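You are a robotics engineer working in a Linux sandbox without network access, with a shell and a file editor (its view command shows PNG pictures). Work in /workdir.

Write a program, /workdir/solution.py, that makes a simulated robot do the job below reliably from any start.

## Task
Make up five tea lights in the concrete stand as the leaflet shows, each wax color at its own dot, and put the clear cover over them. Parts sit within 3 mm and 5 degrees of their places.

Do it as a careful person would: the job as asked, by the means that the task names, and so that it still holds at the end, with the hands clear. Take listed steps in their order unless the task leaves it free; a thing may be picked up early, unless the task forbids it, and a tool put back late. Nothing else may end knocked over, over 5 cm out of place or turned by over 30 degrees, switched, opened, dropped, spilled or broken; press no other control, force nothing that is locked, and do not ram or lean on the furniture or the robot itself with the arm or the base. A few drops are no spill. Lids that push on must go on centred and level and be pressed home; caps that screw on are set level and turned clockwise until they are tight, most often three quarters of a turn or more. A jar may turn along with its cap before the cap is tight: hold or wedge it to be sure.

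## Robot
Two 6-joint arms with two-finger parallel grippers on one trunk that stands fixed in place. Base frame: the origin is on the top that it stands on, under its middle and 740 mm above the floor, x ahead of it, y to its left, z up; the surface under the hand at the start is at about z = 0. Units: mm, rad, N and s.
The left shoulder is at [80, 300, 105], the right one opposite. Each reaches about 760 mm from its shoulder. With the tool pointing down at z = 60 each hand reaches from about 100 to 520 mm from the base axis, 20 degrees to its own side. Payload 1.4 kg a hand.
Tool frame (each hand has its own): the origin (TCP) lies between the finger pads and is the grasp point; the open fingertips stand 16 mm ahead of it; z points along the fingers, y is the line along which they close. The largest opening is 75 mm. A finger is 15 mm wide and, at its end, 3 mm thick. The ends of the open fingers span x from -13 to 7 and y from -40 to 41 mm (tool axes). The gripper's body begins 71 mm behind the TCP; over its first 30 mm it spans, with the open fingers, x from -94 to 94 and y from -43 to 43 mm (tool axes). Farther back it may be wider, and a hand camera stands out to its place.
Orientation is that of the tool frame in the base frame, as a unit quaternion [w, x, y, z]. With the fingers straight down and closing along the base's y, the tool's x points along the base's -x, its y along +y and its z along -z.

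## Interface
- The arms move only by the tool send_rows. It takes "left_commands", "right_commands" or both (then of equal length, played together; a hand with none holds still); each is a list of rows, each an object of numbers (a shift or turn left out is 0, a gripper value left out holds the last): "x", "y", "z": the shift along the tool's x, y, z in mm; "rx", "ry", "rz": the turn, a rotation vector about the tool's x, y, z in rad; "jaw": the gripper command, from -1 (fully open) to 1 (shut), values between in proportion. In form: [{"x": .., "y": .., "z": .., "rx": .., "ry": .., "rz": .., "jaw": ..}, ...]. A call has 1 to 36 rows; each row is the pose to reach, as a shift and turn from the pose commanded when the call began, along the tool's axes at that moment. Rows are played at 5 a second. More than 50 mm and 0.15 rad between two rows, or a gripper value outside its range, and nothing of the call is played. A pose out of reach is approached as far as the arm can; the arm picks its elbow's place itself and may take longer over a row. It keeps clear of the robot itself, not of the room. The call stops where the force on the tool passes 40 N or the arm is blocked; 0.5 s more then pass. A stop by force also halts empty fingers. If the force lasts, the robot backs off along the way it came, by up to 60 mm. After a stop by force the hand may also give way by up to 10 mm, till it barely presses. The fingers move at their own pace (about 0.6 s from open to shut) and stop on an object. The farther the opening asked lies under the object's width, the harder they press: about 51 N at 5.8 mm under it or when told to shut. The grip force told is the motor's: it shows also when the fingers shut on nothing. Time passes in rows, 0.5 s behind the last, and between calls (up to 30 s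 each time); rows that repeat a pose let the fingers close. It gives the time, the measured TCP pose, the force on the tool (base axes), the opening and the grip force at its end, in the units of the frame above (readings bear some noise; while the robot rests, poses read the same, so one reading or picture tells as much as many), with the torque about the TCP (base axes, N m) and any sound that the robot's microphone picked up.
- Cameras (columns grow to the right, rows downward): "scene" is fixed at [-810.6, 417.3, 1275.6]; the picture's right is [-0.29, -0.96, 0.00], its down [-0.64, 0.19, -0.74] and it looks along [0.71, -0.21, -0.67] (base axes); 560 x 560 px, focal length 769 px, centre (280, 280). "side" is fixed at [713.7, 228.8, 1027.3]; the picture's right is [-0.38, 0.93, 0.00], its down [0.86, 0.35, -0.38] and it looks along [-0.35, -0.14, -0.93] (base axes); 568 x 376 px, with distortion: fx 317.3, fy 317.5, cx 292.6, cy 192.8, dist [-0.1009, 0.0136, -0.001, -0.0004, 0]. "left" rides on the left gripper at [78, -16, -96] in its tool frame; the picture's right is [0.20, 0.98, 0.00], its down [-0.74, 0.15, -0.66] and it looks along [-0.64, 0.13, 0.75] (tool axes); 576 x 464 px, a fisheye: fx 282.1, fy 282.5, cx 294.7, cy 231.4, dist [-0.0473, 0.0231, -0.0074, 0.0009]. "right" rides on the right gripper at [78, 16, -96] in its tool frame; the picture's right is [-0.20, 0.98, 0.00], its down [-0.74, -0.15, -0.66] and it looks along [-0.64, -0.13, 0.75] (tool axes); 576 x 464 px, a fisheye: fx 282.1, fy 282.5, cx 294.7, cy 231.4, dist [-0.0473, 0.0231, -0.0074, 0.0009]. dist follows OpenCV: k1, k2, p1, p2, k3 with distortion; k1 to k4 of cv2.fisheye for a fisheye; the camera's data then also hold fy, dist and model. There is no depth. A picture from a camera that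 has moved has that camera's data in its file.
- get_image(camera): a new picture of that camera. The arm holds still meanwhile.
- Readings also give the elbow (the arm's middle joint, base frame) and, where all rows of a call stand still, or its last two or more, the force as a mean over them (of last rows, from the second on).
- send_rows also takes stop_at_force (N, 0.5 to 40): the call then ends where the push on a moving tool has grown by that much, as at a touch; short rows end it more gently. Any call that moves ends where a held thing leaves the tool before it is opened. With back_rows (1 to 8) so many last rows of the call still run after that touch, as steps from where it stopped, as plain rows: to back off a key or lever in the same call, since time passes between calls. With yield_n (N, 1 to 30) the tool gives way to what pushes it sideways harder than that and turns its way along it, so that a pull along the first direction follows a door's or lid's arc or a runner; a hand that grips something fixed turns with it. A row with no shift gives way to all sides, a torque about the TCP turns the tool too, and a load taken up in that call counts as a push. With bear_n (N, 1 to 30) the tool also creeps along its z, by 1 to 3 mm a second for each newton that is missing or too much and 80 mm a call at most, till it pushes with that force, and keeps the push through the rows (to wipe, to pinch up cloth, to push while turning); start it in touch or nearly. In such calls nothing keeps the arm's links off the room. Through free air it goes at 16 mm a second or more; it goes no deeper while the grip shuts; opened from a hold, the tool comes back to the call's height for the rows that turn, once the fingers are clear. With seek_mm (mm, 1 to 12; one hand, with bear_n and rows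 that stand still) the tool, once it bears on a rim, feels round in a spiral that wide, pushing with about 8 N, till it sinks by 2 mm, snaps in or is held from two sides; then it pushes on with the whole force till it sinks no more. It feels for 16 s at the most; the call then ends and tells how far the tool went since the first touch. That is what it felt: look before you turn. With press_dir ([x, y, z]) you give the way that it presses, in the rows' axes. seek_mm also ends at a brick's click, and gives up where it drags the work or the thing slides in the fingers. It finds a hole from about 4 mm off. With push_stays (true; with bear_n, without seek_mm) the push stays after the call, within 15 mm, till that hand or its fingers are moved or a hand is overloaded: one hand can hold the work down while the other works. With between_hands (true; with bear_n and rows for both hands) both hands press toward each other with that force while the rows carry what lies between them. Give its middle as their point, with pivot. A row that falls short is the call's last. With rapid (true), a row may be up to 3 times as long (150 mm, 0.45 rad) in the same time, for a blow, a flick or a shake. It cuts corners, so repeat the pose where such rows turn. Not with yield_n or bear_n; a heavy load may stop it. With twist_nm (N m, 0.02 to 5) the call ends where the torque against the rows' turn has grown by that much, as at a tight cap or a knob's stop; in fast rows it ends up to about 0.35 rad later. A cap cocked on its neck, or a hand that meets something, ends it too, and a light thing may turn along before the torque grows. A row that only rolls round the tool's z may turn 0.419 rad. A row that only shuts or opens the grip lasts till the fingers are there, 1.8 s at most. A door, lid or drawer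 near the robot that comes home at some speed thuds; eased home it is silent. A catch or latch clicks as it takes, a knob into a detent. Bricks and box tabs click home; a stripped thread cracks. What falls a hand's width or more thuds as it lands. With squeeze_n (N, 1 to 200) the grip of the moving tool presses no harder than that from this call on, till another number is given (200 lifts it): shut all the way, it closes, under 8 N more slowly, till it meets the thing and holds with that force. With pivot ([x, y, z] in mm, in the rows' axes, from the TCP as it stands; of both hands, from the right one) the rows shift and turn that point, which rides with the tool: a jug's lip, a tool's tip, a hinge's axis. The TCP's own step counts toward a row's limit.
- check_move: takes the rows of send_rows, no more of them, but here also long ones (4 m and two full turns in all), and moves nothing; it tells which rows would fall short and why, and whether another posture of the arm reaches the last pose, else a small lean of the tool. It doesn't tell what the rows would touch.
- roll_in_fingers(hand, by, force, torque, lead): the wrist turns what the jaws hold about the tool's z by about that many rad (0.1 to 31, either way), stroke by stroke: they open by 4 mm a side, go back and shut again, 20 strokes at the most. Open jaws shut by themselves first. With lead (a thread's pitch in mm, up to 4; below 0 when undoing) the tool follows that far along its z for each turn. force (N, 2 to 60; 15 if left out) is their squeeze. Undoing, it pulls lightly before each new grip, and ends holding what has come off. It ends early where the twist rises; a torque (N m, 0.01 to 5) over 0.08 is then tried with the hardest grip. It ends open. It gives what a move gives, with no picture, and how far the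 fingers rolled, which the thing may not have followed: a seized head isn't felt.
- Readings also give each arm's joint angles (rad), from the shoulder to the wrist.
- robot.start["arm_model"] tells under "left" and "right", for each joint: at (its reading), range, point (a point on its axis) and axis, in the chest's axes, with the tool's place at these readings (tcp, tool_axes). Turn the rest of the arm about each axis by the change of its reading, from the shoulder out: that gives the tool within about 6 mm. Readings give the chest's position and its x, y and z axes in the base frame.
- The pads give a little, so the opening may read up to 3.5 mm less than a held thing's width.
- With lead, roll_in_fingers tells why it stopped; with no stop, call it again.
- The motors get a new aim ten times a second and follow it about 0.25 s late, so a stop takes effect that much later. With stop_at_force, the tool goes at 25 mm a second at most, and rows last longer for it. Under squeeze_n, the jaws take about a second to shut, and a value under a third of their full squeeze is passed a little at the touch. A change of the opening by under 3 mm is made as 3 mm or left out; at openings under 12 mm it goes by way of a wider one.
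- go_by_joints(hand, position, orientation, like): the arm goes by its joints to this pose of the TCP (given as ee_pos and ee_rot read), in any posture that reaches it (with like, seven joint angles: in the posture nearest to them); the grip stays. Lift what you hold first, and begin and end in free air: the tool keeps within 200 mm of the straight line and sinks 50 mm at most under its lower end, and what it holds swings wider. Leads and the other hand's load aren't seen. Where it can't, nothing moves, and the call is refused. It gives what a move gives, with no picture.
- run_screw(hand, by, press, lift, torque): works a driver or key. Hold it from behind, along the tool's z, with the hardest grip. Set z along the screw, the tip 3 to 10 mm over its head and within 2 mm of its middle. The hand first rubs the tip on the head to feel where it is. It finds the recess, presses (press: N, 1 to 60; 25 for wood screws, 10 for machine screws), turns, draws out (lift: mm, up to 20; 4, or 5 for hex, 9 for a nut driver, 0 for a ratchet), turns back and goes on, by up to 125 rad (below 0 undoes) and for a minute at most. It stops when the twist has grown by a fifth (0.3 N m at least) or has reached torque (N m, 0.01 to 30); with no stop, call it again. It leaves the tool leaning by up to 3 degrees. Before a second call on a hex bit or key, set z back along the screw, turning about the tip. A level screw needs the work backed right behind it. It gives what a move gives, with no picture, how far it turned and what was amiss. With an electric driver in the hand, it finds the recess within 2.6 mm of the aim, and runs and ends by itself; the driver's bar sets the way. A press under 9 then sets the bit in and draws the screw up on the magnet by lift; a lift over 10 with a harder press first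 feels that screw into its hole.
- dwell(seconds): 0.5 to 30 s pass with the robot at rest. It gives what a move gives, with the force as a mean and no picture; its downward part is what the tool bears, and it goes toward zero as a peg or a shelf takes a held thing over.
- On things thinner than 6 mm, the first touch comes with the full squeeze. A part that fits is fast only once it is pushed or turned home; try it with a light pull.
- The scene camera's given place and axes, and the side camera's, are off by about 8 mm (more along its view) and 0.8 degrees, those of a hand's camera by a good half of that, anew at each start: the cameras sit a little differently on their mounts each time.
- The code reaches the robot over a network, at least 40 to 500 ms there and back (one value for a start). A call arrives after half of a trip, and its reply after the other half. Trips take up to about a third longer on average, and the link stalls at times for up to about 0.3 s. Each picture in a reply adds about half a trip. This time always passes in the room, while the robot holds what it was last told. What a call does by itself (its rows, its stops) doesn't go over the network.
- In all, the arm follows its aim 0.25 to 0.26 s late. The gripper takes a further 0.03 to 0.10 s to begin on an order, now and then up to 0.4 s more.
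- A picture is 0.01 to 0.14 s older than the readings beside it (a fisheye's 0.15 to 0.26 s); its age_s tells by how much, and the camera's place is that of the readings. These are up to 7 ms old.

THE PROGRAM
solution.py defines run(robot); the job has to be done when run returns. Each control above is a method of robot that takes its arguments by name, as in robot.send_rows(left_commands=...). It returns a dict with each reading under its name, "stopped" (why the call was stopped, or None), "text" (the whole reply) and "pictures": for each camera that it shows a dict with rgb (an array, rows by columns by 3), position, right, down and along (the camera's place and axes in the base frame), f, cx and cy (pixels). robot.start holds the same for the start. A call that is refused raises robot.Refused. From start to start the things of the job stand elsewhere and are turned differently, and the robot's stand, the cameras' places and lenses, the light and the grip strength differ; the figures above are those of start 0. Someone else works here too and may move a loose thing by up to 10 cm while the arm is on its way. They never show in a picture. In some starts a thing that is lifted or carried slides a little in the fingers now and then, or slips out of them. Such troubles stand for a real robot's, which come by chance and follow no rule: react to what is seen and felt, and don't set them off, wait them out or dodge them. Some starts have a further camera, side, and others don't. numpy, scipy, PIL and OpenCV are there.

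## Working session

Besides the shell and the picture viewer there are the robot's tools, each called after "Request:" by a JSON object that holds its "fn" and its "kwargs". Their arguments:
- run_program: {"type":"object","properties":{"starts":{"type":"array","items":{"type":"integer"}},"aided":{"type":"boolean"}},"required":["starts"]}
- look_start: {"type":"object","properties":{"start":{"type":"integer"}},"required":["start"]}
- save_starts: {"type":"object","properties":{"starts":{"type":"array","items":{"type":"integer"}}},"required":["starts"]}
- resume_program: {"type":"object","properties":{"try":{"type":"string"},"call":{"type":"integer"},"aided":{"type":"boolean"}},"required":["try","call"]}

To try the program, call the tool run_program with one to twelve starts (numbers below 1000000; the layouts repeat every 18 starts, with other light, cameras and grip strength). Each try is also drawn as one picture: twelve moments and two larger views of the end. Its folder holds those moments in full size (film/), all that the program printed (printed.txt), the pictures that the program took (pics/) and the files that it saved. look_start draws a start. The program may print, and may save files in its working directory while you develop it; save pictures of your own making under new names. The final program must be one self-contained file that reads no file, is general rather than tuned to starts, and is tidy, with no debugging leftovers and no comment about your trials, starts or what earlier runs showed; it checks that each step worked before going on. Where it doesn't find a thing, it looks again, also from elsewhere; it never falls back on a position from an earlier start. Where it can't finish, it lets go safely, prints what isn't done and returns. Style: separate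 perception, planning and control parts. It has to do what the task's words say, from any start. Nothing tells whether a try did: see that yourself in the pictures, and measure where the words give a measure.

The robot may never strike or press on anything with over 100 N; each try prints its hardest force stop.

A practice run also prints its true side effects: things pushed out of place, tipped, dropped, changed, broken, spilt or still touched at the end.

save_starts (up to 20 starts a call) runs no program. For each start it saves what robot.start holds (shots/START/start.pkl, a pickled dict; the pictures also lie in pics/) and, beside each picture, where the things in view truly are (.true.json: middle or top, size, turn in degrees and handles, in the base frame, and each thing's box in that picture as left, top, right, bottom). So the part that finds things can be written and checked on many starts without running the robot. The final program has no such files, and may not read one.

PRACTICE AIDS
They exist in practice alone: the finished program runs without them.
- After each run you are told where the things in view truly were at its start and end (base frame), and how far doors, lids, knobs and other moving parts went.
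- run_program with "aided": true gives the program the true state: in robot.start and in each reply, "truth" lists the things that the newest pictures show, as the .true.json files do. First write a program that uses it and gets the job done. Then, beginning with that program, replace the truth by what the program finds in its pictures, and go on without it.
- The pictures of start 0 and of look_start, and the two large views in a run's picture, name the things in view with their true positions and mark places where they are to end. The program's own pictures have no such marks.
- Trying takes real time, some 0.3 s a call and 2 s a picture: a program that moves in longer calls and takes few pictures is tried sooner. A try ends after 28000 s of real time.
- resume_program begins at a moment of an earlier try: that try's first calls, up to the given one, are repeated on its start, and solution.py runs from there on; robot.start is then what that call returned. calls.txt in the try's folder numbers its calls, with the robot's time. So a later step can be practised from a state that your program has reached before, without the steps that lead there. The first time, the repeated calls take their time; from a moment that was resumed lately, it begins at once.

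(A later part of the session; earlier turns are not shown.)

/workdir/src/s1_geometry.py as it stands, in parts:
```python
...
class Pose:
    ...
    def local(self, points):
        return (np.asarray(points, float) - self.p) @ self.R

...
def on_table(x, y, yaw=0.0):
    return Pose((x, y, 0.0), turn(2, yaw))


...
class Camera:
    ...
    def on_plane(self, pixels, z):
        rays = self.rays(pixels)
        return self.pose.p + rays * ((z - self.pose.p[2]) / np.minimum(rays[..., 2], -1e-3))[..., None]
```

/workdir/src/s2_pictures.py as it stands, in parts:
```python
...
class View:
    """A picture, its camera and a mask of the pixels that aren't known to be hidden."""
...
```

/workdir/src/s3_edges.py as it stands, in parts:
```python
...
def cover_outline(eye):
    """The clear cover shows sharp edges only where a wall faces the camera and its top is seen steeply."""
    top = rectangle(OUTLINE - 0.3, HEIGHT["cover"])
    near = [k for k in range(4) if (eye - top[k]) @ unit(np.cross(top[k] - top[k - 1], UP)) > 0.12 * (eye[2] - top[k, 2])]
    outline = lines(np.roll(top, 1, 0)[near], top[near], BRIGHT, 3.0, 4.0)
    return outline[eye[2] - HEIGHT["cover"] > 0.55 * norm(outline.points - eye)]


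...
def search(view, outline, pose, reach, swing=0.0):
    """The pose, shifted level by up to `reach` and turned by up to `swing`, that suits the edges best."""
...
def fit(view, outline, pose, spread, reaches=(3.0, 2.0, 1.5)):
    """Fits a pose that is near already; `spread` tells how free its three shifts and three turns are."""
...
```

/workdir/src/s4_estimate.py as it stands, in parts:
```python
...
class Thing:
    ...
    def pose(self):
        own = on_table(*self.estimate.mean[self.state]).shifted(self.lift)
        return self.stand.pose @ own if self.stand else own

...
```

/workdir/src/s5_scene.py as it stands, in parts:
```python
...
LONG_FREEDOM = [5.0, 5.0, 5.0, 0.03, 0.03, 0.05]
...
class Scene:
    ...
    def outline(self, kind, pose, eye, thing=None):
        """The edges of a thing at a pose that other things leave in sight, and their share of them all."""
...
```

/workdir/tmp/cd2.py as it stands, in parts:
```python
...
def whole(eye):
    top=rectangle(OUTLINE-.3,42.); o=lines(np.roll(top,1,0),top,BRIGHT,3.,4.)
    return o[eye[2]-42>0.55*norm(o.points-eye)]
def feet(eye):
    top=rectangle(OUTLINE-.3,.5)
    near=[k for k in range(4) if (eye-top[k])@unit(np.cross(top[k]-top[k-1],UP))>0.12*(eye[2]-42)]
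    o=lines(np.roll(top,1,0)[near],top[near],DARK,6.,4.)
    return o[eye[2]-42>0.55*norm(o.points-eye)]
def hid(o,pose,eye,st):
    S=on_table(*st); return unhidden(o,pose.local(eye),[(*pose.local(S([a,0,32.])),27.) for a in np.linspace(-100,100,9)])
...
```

```bash
cd /workdir/tmp; cat > cd3.py <<'E'
exec(open('cd2.py').read().split('res={}')[0])
out=[]
for name,n,m,x,st,raw,clear,cam in V:
    if not m: continue
    v=View({'rgb':raw},cam); v.clear=clear; T=on_table(*x); eye=cam.pose.p; row=[name,n]
    for f in (cover_outline,lambda e:whole(e)+feet(e)):
        p=search(v,hid(f(T.local(eye)),T,eye,st),T,9.5,.038)
        F=fit(v,hid(cover_outline(p.local(eye)),p,eye,st),p,LONG_FREEDOM,(4.,3.,2.,1.5))
        w=T.local(cam.on_plane(F.pixels,42.)); pts=F.outline.points; end=np.abs(pts[:,0])>125
        e=np.median(np.abs(w[end,0])-125.7) if end.any() else np.nan; sd=np.abs(w[~end,1])-28.7 if (~end).any() else [np.nan]
        row+=[f'| {F.support:.2f} end {e:.1f} side {sd[0]:.1f},{sd[-1]:.1f}']; out.append((e,sd[0],sd[-1]))
    if np.nanmax(np.abs(out[-2:]))>2.2: print(*row)
o=np.array(out); print(np.nanmedian(o[::2],0),np.nanpercentile(np.abs(o[::2]),80,0))
E
python3 cd3.py 2>&1 | grep -v Warn
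```

```text
021_104 472 | 0.91 end -2.0 side -1.1,-1.3 | 0.88 end -2.1 side 1.9,3.9
021_104 475 | 0.97 end -2.4 side 3.4,3.7 | 0.97 end -2.4 side 3.4,3.7
021_106 374 | 0.88 end -0.2 side 2.2,2.3 | 0.88 end -0.2 side 2.2,2.3
021_106 377 | 0.95 end 0.3 side 3.7,3.3 | 0.58 end 0.4 side -2.4,3.3
021_94 487 | 0.95 end 1.4 side 4.8,4.6 | 0.98 end 1.4 side -1.6,-1.7
021_96 538 | 0.94 end 3.7 side -1.1,-0.5 | 0.94 end 3.7 side -1.1,-0.5
021_96 541 | 0.89 end 3.1 side -0.8,-0.3 | 0.90 end 3.1 side -0.2,-0.3
023_109 466 | 0.90 end -0.3 side 6.0,7.0 | 0.74 end -0.4 side 1.6,2.2
023_111 370 | 0.86 end -0.6 side 1.5,1.6 | 0.76 end -0.6 side 5.7,4.1
023_112 457 | 0.95 end 2.2 side 5.0,5.1 | 0.98 end 2.1 side -1.3,-1.2
023_113 409 | 0.76 end 0.4 side 1.0,0.3 | 0.84 end 0.4 side -2.4,-3.3
023_113 412 | 0.69 end 0.1 side 2.4,2.6 | 0.69 end 0.1 side 2.4,2.6
023_119 478 | 0.95 end -0.4 side 0.9,2.7 | 0.80 end -0.4 side 0.8,-1.5
023_120 428 | 0.94 end -0.8 side 4.9,4.6 | 0.90 end -1.0 side -2.6,-1.9
023_120 431 | 0.83 end -1.1 side 2.0,2.3 | 0.80 end -1.0 side 2.0,2.3
023_120 434 | 0.82 end -0.9 side -1.9,-2.7 | 0.59 end -0.8 side 2.9,2.2
023_125 457 | 0.78 end -0.1 side 4.8,0.7 | 0.87 end -0.1 side 1.6,0.7
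027_126 479 | 0.59 end -0.2 side 0.5,4.0 | 0.83 end -0.1 side 0.4,0.6
027_127 505 | 0.82 end -0.5 side 0.7,5.0 | 0.79 end -0.5 side 0.6,5.0
027_130 454 | 0.73 end -0.3 side 6.2,5.0 | 0.73 end -0.3 side 6.2,5.0
027_130 457 | 0.81 end -0.0 side 0.1,-0.4 | 0.91 end 0.1 side -7.0,-7.0
027_131 372 | 0.82 end -0.4 side 2.6,1.6 | 0.84 end -0.3 side -2.7,-3.0
027_131 375 | 0.85 end -0.4 side 1.6,2.7 | 0.85 end -0.4 side 1.6,2.7
027_133 426 | 0.92 end -3.9 side 0.3,2.5 | 0.74 end -3.4 side 0.4,-1.0
027_133 429 | 0.78 end -3.7 side 2.0,1.8 | 0.78 end -3.7 side 2.0,1.8
027_134 452 | 0.89 end -0.2 side 1.0,3.1 | 0.89 end -0.2 side 1.0,3.1
027_137 534 | 0.97 end 2.0 side -3.0,-3.5 | 0.95 end 1.9 side -3.0,-3.5
027_137 537 | 0.75 end 2.1 side 5.7,5.0 | 0.73 end 2.1 side 5.7,5.0
031_136 430 | 0.74 end -1.0 side 3.5,-0.3 | 0.90 end -0.5 side -0.6,-0.5
031_141 430 | 0.79 end -0.4 side 4.9,0.7 | 0.81 end -0.1 side -0.1,1.3
031_142 425 | 0.93 end -0.8 side 1.8,3.6 | 0.93 end -0.8 side 1.8,3.6
031_142 428 | 0.94 end 0.4 side 2.8,2.0 | 0.51 end -0.0 side -3.4,2.0
031_145 490 | 0.66 end -0.9 side 6.0,1.8 | 0.89 end -0.9 side 1.4,1.8
031_145 493 | 0.93 end 0.3 side 6.7,7.8 | 0.96 end 0.3 side 2.3,0.3
031_146 376 | 0.78 end 5.3 side 4.8,4.5 | 0.75 end 5.3 side 4.9,4.5
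031_146 379 | 0.82 end 4.8 side -4.0,-2.9 | 0.81 end 4.8 side -4.0,-3.1
031_147 384 | 0.76 end -0.8 side 1.6,2.1 | 0.78 end -0.8 side 5.0,0.9
[-0.15  0.61  0.41] [1.1  2.18 2.58]
```

```bash
cd /workdir && ls && wc -l src/*.py && cat src/s7_control.py
```

```text
ba0.py
ba1.py
bak
base.py
boxpose.py
build.py
calib0.py
crop.py
ds.py
exp
fake.py
fingerfit.py
kin0.py
lay.py
layouts.pkl
leaf0.py
lg.py
mont.py
pics
plotlay.py
rect.py
runs
shots
solution.py
src
start0
tmp
   320 src/s1_geometry.py
   169 src/s2_pictures.py
   215 src/s3_edges.py
   147 src/s3_find.py
   188 src/s4_estimate.py
   368 src/s5_scene.py
    41 src/s5_sight.py
   191 src/s6_planning.py
   214 src/s6_transfers.py
   144 src/s7_control.py
   314 src/s8_hand.py
   142 src/s9_job.py
  2453 total
from s6_transfers import *  # dev
# ======================================================================================
# Control, part 1: one arm's moves and grip
# ======================================================================================

# Friction leaves each joint up to 0.01 rad off its aim. A small shake that dies away lets it slip home.
SHAKE = np.array([0.008, 0.014, 0.0, 0.0, 0.012, 0.01])
FADE = np.r_[np.arange(1.3, 0.15, -0.1) * np.tile([1.0, -1.0], 6), 0.0]
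SETTLING = np.array([0.5, 0.5, 0.5, 0.003, 0.003, 0.003])  # how near its aim the TCP then comes to rest
SAGGING = np.array([0.3, 0.3, 1.2, 0.002, 0.002, 0.002])  # by how much that rest may differ in another posture
PACE = np.array([45.0, 45.0, 45.0, 0.14, 0.14, 0.14, 0.15, 0.2])  # the most in a row, for the TCP, the shoulder and the elbow
EASING = 0.16  # the share of that pace which is gained or lost in a row
MOST_ROWS = 36


class Setback(Exception):
    """A step didn't work."""


def read_pose(reply, hand):
    w, x, y, z = reply[hand + "_ee_rot"]
    return Pose(reply[hand + "_ee_pos"], Rotation.from_quat([x, y, z, w]).as_matrix())


def shake_at(hand, q, sideways):
    """Amplitudes of the shake; those of shoulder, elbow and wrist pitch leave the TCP in its place."""
    origins, _ = link_frames(hand, q)
    levers = (origins[-1] - np.array(origins[:3])) @ turn(2, q[0])
    still = np.cross(levers[:, 0], levers[:, 2])
    amplitudes = SHAKE * sideways
    amplitudes[1:4] = np.clip(SHAKE[1] * still / still[0], -0.035, 0.035)
    return amplitudes


def paced(hand, way, top):
    """Rows along a way that ease off at its ends and corners, so that the soft joints don't swing."""
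    way = [pose.nudged(k / 8 * pose.step_to(then)) for pose, then in itertools.pairwise(way) for k in range(8)] + way[-1:]
    steps = np.array([pose.step_to(then) for pose, then in itertools.pairwise(way)])
    efforts = np.c_[steps, np.diff(inverse(hand, batch(way))[:, 1:3], axis=0)] / PACE
    marks = np.r_[0.0, np.cumsum(norm(efforts) + 1e-6)]
    limits = np.r_[0.0, EASING / (norm(np.diff(unit(efforts), axis=0)) + 1e-6), 0.0]
    fine = np.linspace(0.0, marks[-1], 2001)
    speeds = np.minimum(np.sqrt(limits**2 + 2 * EASING * np.abs(fine[1::2, None] - marks)).min(1), top)
    times = np.r_[0.0, np.cumsum(fine[2] / speeds)]
    reached = np.interp(np.linspace(0.0, times[-1], int(times[-1]) + 2)[1:-1], times, fine[::2])
    places = np.interp(reached, marks, np.arange(len(way)))
    return [way[int(place)].nudged(place % 1.0 * steps[int(place)]) for place in places] + [way[-1]] * 2


class Arm:
    """Moves one hand to true poses, through the estimate of its errors."""

    def __init__(self, robot, hand, estimate):
        self.robot, self.hand, self.estimate = robot, hand, estimate
        self.reply = robot.start
        self.aim, self.doubt = self.reading, (8.0 * SETTLING) ** 2  # the pose last commanded, and its variances

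    @property
    def reading(self):
        return read_pose(self.reply, self.hand)

    @property
    def tool(self):
        return self.estimate.tool(self.hand)

    @property
    def opening(self):
        return max(self.reply[self.hand + "_opening"], 0.0)

    @property
    def gripping(self):
        return self.reply[self.hand + "_gripper_force"] > 3.0

    @property
    def looseness(self):
        """How many times less exactly the arm keeps its height at its present reach than near its base."""
        return 1.0 + max(bearing(self.hand, self.reading.p)[1] - 330.0, 0.0) / 80.0

    def play(self, aims, opening=None, **options):
        """Sends poses, in the readings' terms, as rows. Returns why the call was stopped, if it was."""
        for first in range(0, len(aims), MOST_ROWS):
            rows = []
            for aim in aims[first:first + MOST_ROWS]:
                step = self.aim.inverse() @ aim
                rows.append(dict(zip(("x", "y", "z", "rx", "ry", "rz"), np.r_[step.p, to_rotvec(step.R)].tolist())))
                if opening is not None:
                    rows[-1]["jaw"] = float(1.0 - 2.0 * opening / FULL_OPENING)
            try:
                self.reply = self.robot.send_rows(**{self.hand + "_commands": rows}, **options)
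            except self.robot.Refused as refusal:
                return f"refused: {refusal}"
            self.estimate.follow(self.hand, self.reading)
            if self.reply["stopped"]:
                self.aim, self.doubt = self.reading, (8.0 * SETTLING) ** 2
                return self.reply["stopped"]
            self.aim = aim
        return None

    def move(self, aims, opening=None):
        """Plays rows. If the arm falls short of the last one, its aim is taken back so that it doesn't press."""
        stopped = self.play(aims, opening)
        lag = self.reading.step_to(self.aim)
        if norm(lag[:3] / [1.0, 1.0, np.sqrt(self.looseness)]) > 14.0 or norm(lag[3:]) > 0.12:
            self.play(paced(self.hand, [self.aim, self.reading], 1.0))
            stopped = stopped or "it fell short"
        if stopped:
            raise Setback(f"the {self.hand} arm was stopped on its way ({stopped})")

    def travel(self, poses, opening=None, pace=1.0):
        """Follows a route through free air, with a halt halfway if it is too long for one call."""
        aims = paced(self.hand, [self.aim] + [self.estimate.reading_for(self.hand, pose) for pose in poses], pace)
        if len(aims) > MOST_ROWS and len(poses) > 1:
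            self.travel(poses[:len(poses) // 2], opening, pace)
            self.travel(poses[len(poses) // 2:], opening, pace)
        else:
            self.move(aims, opening)
            self.doubt = np.minimum(self.doubt + SAGGING**2, np.maximum(self.doubt, (2.0 * SAGGING) ** 2))

    def push(self, pose, sideways=True):
        """Aims straight at a pose near by, shaking the joints free of their friction. Returns the step asked for."""
        goal = self.estimate.reading_for(self.hand, pose)
        change = self.aim.step_to(goal)
        count = int(max(norm(change[:3]) / 10.0, norm(change[3:]) / 0.05)) + 1
        way = [self.aim.nudged(change * (k + 1) / count) for k in range(count)]
        lead, way = way[:-3], way[-3:] + [goal] * len(FADE)
        amplitudes = shake_at(self.hand, inverse(self.hand, goal), sideways)
        self.move(lead + [forward(self.hand, inverse(self.hand, aim) + share * amplitudes) for aim, share in zip(way, FADE)])
        self.estimate.shake(self.hand, sideways)
        return change

    def glide(self, pose, sideways=True):
        """Moves exactly to a pose near by. Returns whether it got there, rather than being held up from below."""
        change = self.push(pose, sideways)
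        miss = self.aim.step_to(self.reading)
        scatter = SETTLING * [1.0, 1.0, self.looseness, 1.0, 1.0, 1.0]
        if change[2] < -3.0 and miss[2] > 1.5 + 3.0 * np.sqrt(self.doubt[2] + scatter[2] ** 2):
            return False
        gain = self.doubt / (self.doubt + (scatter * (1.0 if sideways else 2.0)) ** 2)
        self.aim, self.doubt = self.aim.nudged(gain * miss), (1.0 - gain) * self.doubt + (0.25 * SETTLING) ** 2
        return True

    def grip(self, opening, squeeze=200.0, rows=2):
        """Sets the opening, or with None only reads it."""
        self.play([self.aim] * rows, opening, **({} if opening is None else {"squeeze_n": squeeze}))
```

```bash
cd /workdir && cat src/s8_hand.py
```

```text
from s7_control import *  # dev
# ======================================================================================
# Control, part 2: one hand's skills, each checked by its camera
# ======================================================================================

TRAVEL_HEIGHT = 50.0  # nothing on the table stands this tall
SQUEEZE = {"cup": 8.0, "wick": 8.0, "wax": 8.0, "cover": 14.0}
HELD_OPENING = {"cup": (1.5, 8.0), "wick": (0.6, 3.5), "wax": (33.0, 37.5), "cover": (54.0, 60.0)}
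OFF_CENTRE = {"cup": 2.8, "wick": 5.0, "wax": 2.8}  # the most in a pocket; a wick is still drawn home by its wax

PART_VIEWS = [(0.0, 0.0, 0.0), (-12.0, -15.0, 8.0), (-12.0, 15.0, 8.0)]  # shifts of the hand: ahead, to its left, up
COVER_VIEWS = [(-175.0, 65.0, 170.0), (-175.0, -65.0, 170.0), (-155.0, 80.0, 150.0), (-155.0, -80.0, 150.0)]  # the camera's places


class Hand:
    """Takes an arm to places, and picks and puts parts with it."""

    def __init__(self, robot, name, scene):
        self.robot, self.name, self.scene = robot, name, scene
        self.arm = Arm(robot, name, scene.estimate)
        self.load = None
        self.parked = False

    @property
    def held(self):
        """The pose of the load's foot in the tool frame."""
        return self.scene.estimate.seat(self.name) @ self.load.seen

    @property
    def foot(self):
        """The pose of the load's foot."""
        return self.arm.tool @ self.held

    def holds(self, kind):
        """Whether the fingers are as far apart as a part of a kind keeps them."""
        least, most = HELD_OPENING[kind]
        return least < self.arm.opening < most

    def carrying(self, pose):
        """The tool pose that has the load's foot at a pose."""
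        return pose @ self.held.inverse()

    def space(self, opening=None):
        load = load_spheres(self.load.kind, self.held) if self.load else None
        return Space(self.scene, self.name, self.arm.opening if opening is None else opening, load)

    # ---- moving

    def go(self, pose, opening=None):
        space = self.space(opening)
        way = route(space, self.arm.tool, leant(space, pose))
        if way is None:
            raise Setback(f"the {self.name} arm has no clear way")
        self.parked = False
        self.arm.travel(way, opening)

    def park(self):
        if not self.parked:
            self.go(rest_pose(self.scene.leaflet, self.name))
            self.parked = True

    def withdraw(self):
        """Draws the fingers back and up, or their load straight up, above all things."""
        space, start = self.space(), self.arm.tool
        height = TRAVEL_HEIGHT + 3.0 - (self.foot.p if self.load else start([0.0, 0.0, FINGERTIP]))[2]
        rises = np.linspace(0.0, height, int(height / 13.0) + 2)[1:] if height > 4.0 else []
        if len(rises):
            self.arm.travel([leant(space, start.shifted(rise * UP) if self.load else backed_off(start, rise)) for rise in rises])

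    # ---- looking

    def shoot(self):
        """Takes a picture, and another after a rest if the arm has moved since it was last read."""
        for _ in range(3):
            picture = self.robot.get_image(camera=self.name)["pictures"][self.name]
            if norm((self.arm.reading @ self.scene.estimate.mounts[self.name]).p - picture["position"]) < 2.6:
                break
            print("swinging")  # dev
            self.arm.grip(None, rows=4)
        return self.scene.shot(self.name, picture, self.arm.opening)

    def look(self):
        """Takes a picture into the map. Returns the things that it shows at their places."""
        if self.load and not self.holds(self.load.kind):
            raise Setback(f"the {self.load.kind} isn't in the fingers")
        shot = self.shoot()
        if self.load:
            self.load.follow(shot.view, self.scene.estimate.seat(self.name))
            self.load.hide(shot.view)
        return {thing for thing, verdict in self.scene.observe(shot).items() if verdict == FOUND}

    def sight(self, thing, trust=False):
        """Looks for a thing at its place; the stand may also show by the parts in it. With `trust`, a poor view will do."""
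        marks = {thing, *(part for part in self.scene.seated if not part.faint)} if thing.kind == "stand" else {thing}
        hold = self.load and self.load.seen
        if not (marks & self.look() or marks & self.look() or trust):
            thing.misses = GONE
        if thing.misses >= GONE:
            raise Setback(f"the {thing.kind} isn't seen where it was")
        if self.load and self.load.seen is not hold:
            raise Setback(f"the {self.load.kind} has slid in the fingers")

    def line_up(self, thing, goal, within, sideways=True):
        """Corrects the hand till its camera shows it at goal(), a pose that goes by the thing."""
        for attempt in range(5):
            if not self.arm.glide(leant(self.space(), goal()), sideways or attempt > 0):
                raise Setback(f"the {self.name} hand met something on its way down")
            self.sight(thing, trust=thing.kind != "stand")
            if norm((self.arm.tool.p - goal().p) * [1.0, 1.0, 0.6]) < within * (1.0 + 0.2 * attempt):
                return

    # ---- picking

    def approach(self, thing, hold):
        """Brings the open fingers round a part on the table, or in the stand."""
        mark = thing.stand or thing
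        tips = hold([0.0, 0.0, FINGERTIP])[2] - abs(hold.R[2, 1]) * OPEN_FOR[thing.kind] / 2

        def above(distance):
            return backed_off(hold.shifted(thing.place), distance)

        self.go(above(TRAVEL_HEIGHT - tips), OPEN_FOR[thing.kind])
        self.sight(mark, trust=len(thing.tried) > 2)
        self.line_up(mark, lambda: above(HEIGHT[thing.kind] + 5.0 - tips), 2.0)
        self.line_up(mark, lambda: above(0.0), 1.2, sideways=False)

    def close_on(self, kind):
        """Shuts the fingers on a part. Returns whether they hold it; if not, they open again."""
        self.arm.grip(0.0, SQUEEZE[kind], rows=6)
        if not self.holds(kind):
            self.arm.grip(OPEN_FOR[kind])
        return self.holds(kind)

    def grasp(self, thing):
        if not self.close_on(thing.kind):
            thing.misses = GONE
            raise Setback(f"the fingers didn't close on the {thing.kind}")

    def take_up(self, thing, pose):
        self.scene.take(thing)
        self.load = Load(thing.kind, self.scene.estimate.camera(self.name).pose.inverse() @ pose)
        self.withdraw()
        self.look()

    def pick(self, thing, hold):
        """Takes a round part from the table and lifts it."""
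        if abs(hold.R[2, 1]) > 0.1:
            return self.pick_far(thing, hold)
        self.approach(thing, hold)
        self.grasp(thing)
        self.scene.estimate.loosen(thing, 2.0)
        self.sight(thing, trust=True)
        self.take_up(thing, on_table(*thing.place[:2]))

    def pick_far(self, cup, hold):
        """Tips a cup toward the robot with one finger on its rim, till its wall lies between the pads, and lifts it."""
        self.approach(cup, hold)
        start, pull = hold.shifted(cup.place), tipping_pull(hold)
        self.scene.estimate.loosen(cup, 6.0)
        self.arm.travel([start.shifted(share * pull - TIPPING_DIP * UP) for share in (0.0, 1.0)], pace=0.04)
        self.grasp(cup)
        foot = [-2.0, np.sign(hold.R[2, 1]) * WALL, FINGERTIP - 7.0 + HEIGHT["cup"]]
        self.take_up(cup, self.arm.tool @ Pose(foot, tool_axes(0.0)))
        self.load.seen = self.load.fit(self.shoot().view, self.scene.estimate.seat(self.name), 6.0, 4.0).pose

    def measure_cover(self, cover, yaw):
        """Looks at the cover from beyond its corners, where its edges show, facing along it at a yaw."""
        self.scene.estimate.loosen(cover, 2.0)
        sightings, axes = 0, tool_axes(yaw)
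        for eye in COVER_VIEWS:
            with suppress(Setback):
                self.go(Pose(cover.place + turn(2, yaw) @ eye - axes @ self.scene.estimate.seat(self.name).p, axes), FULL_OPENING)
                self.arm.glide(self.arm.tool)
                sightings += cover in self.look()
            if sightings == 2 or cover.misses >= GONE:
                break
        if not sightings or cover.misses >= GONE:
            cover.misses = GONE
            raise Setback("the cover isn't seen where it was")

    def pick_cover(self, cover, hold):
        """Takes the cover by its long walls and lifts it."""
        relative = on_table(0.0, 0.0, -cover.pose.yaw) @ hold
        self.measure_cover(cover, facing(hold))
        self.go(cover.pose @ Pose(30.0 * UP) @ relative)
        self.arm.glide(leant(self.space(), cover.pose @ Pose(24.0 * UP) @ relative))
        self.look()
        if not self.arm.glide(cover.pose @ relative):
            raise Setback(f"the {self.name} hand met something on its way down")
        self.grasp(cover)
        tool = self.arm.tool
        middle = cover.place + tool.R[:, 1] * ((at_height(tool.p, 0.0) - cover.place) @ tool.R[:, 1])
        self.take_up(cover, on_table(*middle[:2], cover.pose.yaw + wrap(facing(tool) - cover.pose.yaw, np.pi)))

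    # ---- putting

    def release(self, opening):
        self.arm.grip(opening)
        self.load = None

    def put_down(self, pose):
        """Stands the load on the table."""
        thing = self.scene.carried
        self.go(self.carrying(pose.shifted(TRAVEL_HEIGHT * UP)))
        self.look()
        if self.scene.room(pose.p) < RADIUS.get(thing.kind, OUTLINE[1]):
            raise Setback(f"the spot for the {thing.kind} is taken")
        self.arm.glide(self.carrying(pose.shifted(8.0 * UP)))
        self.arm.glide(self.carrying(pose.shifted(0.5 * UP)), sideways=False)
        self.release(OPEN_FOR[thing.kind])
        self.scene.put(pose)
        self.withdraw()
        self.look()

    def lowest(self):
        """How low the load's foot is taken in the stand. Fingers round a wax blank don't fit into its cup."""
        kind, tips = self.load.kind, self.arm.tool(FINGER)[:, 2].min() - self.foot.p[2]
        return max(RELEASE_HEIGHT[kind], FLOOR + HEIGHT["cup"] + 2.0 - tips if kind == "wax" else 0.0)

    def put_in(self, pocket, yaw):
        """Lowers a round load into a pocket of the stand."""
        scene, kind, stand = self.scene, self.load.kind, self.scene.one("stand")

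        def over(height):
            return self.carrying(Pose(scene.pocket(pocket) + height * UP, turn(2, yaw)))

        self.go(over(CARRY_HEIGHT[kind]))
        self.sight(stand)
        self.line_up(stand, lambda: over(AIM_HEIGHT[kind]), 0.8)
        self.line_up(stand, lambda: over(self.lowest()), 0.7 if kind == "wick" else 2.0, sideways=False)

    def put_cover(self, yaw):
        """Hooks one corner of the cover over the stand's block, draws it snug and lets the cover down level."""
        stand, spare = self.scene.one("stand"), 1.0 + 2.0 * self.load.attempts

        def over(height, along=0.0, across=0.0, tilt=0.0):
            frame = on_table(*stand.place[:2], yaw + wrap(stand.pose.yaw - yaw, np.pi))
            return self.carrying(frame @ Pose((along, across, height), turn(0, -tilt)))

        self.go(over(CARRY_HEIGHT["cover"]))
        self.sight(stand)
        self.line_up(stand, lambda: over(CARRY_HEIGHT["cover"] - 4.0), 1.5)
        self.line_up(stand, lambda: over(AIM_HEIGHT["cover"], 2.5, 2.5, 0.07), 1.0)
        self.arm.push(over(13.0, spare, 3.0, 0.07), sideways=False)
        self.arm.push(over(12.5, -spare - 1.5, -3.0, 0.07))
        self.look()
        self.arm.push(over(LEDGE - 1.5, -spare, -2.0))
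        self.look()
        if self.foot.p[2] > LEDGE + 3.0:
            raise Setback("the cover doesn't go right down")

    def dropped_into(self, pocket):
        """Whether the load has left the fingers right over a pocket."""
        self.arm.grip(None)
        over = self.scene.one("stand") and norm((self.foot.p - self.scene.middle(pocket))[:2]) < 12.0
        return over and not self.holds(self.load.kind)

    def sees_seated(self, part, pocket):
        """Whether the camera shows a round part seated in its pocket, from above it or from either side behind."""
        start = self.arm.tool
        for shift in PART_VIEWS:
            if any(shift):
                with suppress(Setback):
                    self.go(start.shifted(turn(2, facing(start)) @ shift), FULL_OPENING)
                    self.arm.glide(self.arm.tool)
            seen = part in self.look() and self.scene.one("stand")
            if seen and norm((part.place - self.scene.middle(pocket))[:2]) < OFF_CENTRE[part.kind]:
                return True
        return False

    def feels_seated(self, cover):
        """Whether the fingertips meet the cover's top at the height that it has when it is right down."""
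        axes, tip, top = self.arm.tool.R, np.array([-1.0, 0.0, FINGERTIP]), LEDGE + HEIGHT["cover"]

        def tips_at(height):
            return leant(self.space(), Pose(at_height(cover.place, height) - axes @ tip, axes))

        self.go(tips_at(top + 20.0))
        self.arm.grip(30.0)
        self.arm.glide(tips_at(top + 14.0))
        self.look()
        self.arm.push(tips_at(top - 5.0), sideways=False)
        felt = self.arm.tool(tip)[2]
        self.arm.travel([tips_at(top + 20.0)])
        print(f"felt {felt:.1f}")  # dev
        return abs(felt - top) < 3.0

    def leave(self, pocket, may_retake):
        """Lets go of the load in its place. Returns whether it sits well; if not, it may be taken out again."""
        load, thing = self.load, self.scene.carried
        hold = self.arm.tool.shifted((self.lowest() + 1.0 - SEAT_HEIGHT[load.kind]) * UP - self.foot.p)
        self.release(RELEASE_TO[load.kind])
        part = self.scene.seat(pocket)
        self.withdraw()
        if self.feels_seated(part) if pocket == ON_TOP else self.sees_seated(part, pocket):
            return True
        print(f"The {part.kind} doesn't seem to sit well in its place.")
        if may_retake:
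            self.approach(part, hold)
            if self.close_on(part.kind) or part.misses >= GONE:
                self.load = load
                self.scene.unseat(pocket, thing)
            self.withdraw()
        return False

    def recover(self):
        """After a setback: lets go of what hasn't been lifted, gives up a load that is lost, and gets clear."""
        self.arm.grip(None)
        if self.load and not self.holds(self.load.kind):
            self.scene.lose(self.foot)
            self.load = None
        elif not self.load and self.arm.gripping:
            self.arm.grip(min(self.arm.opening + 12.0, FULL_OPENING))
        self.withdraw()
```

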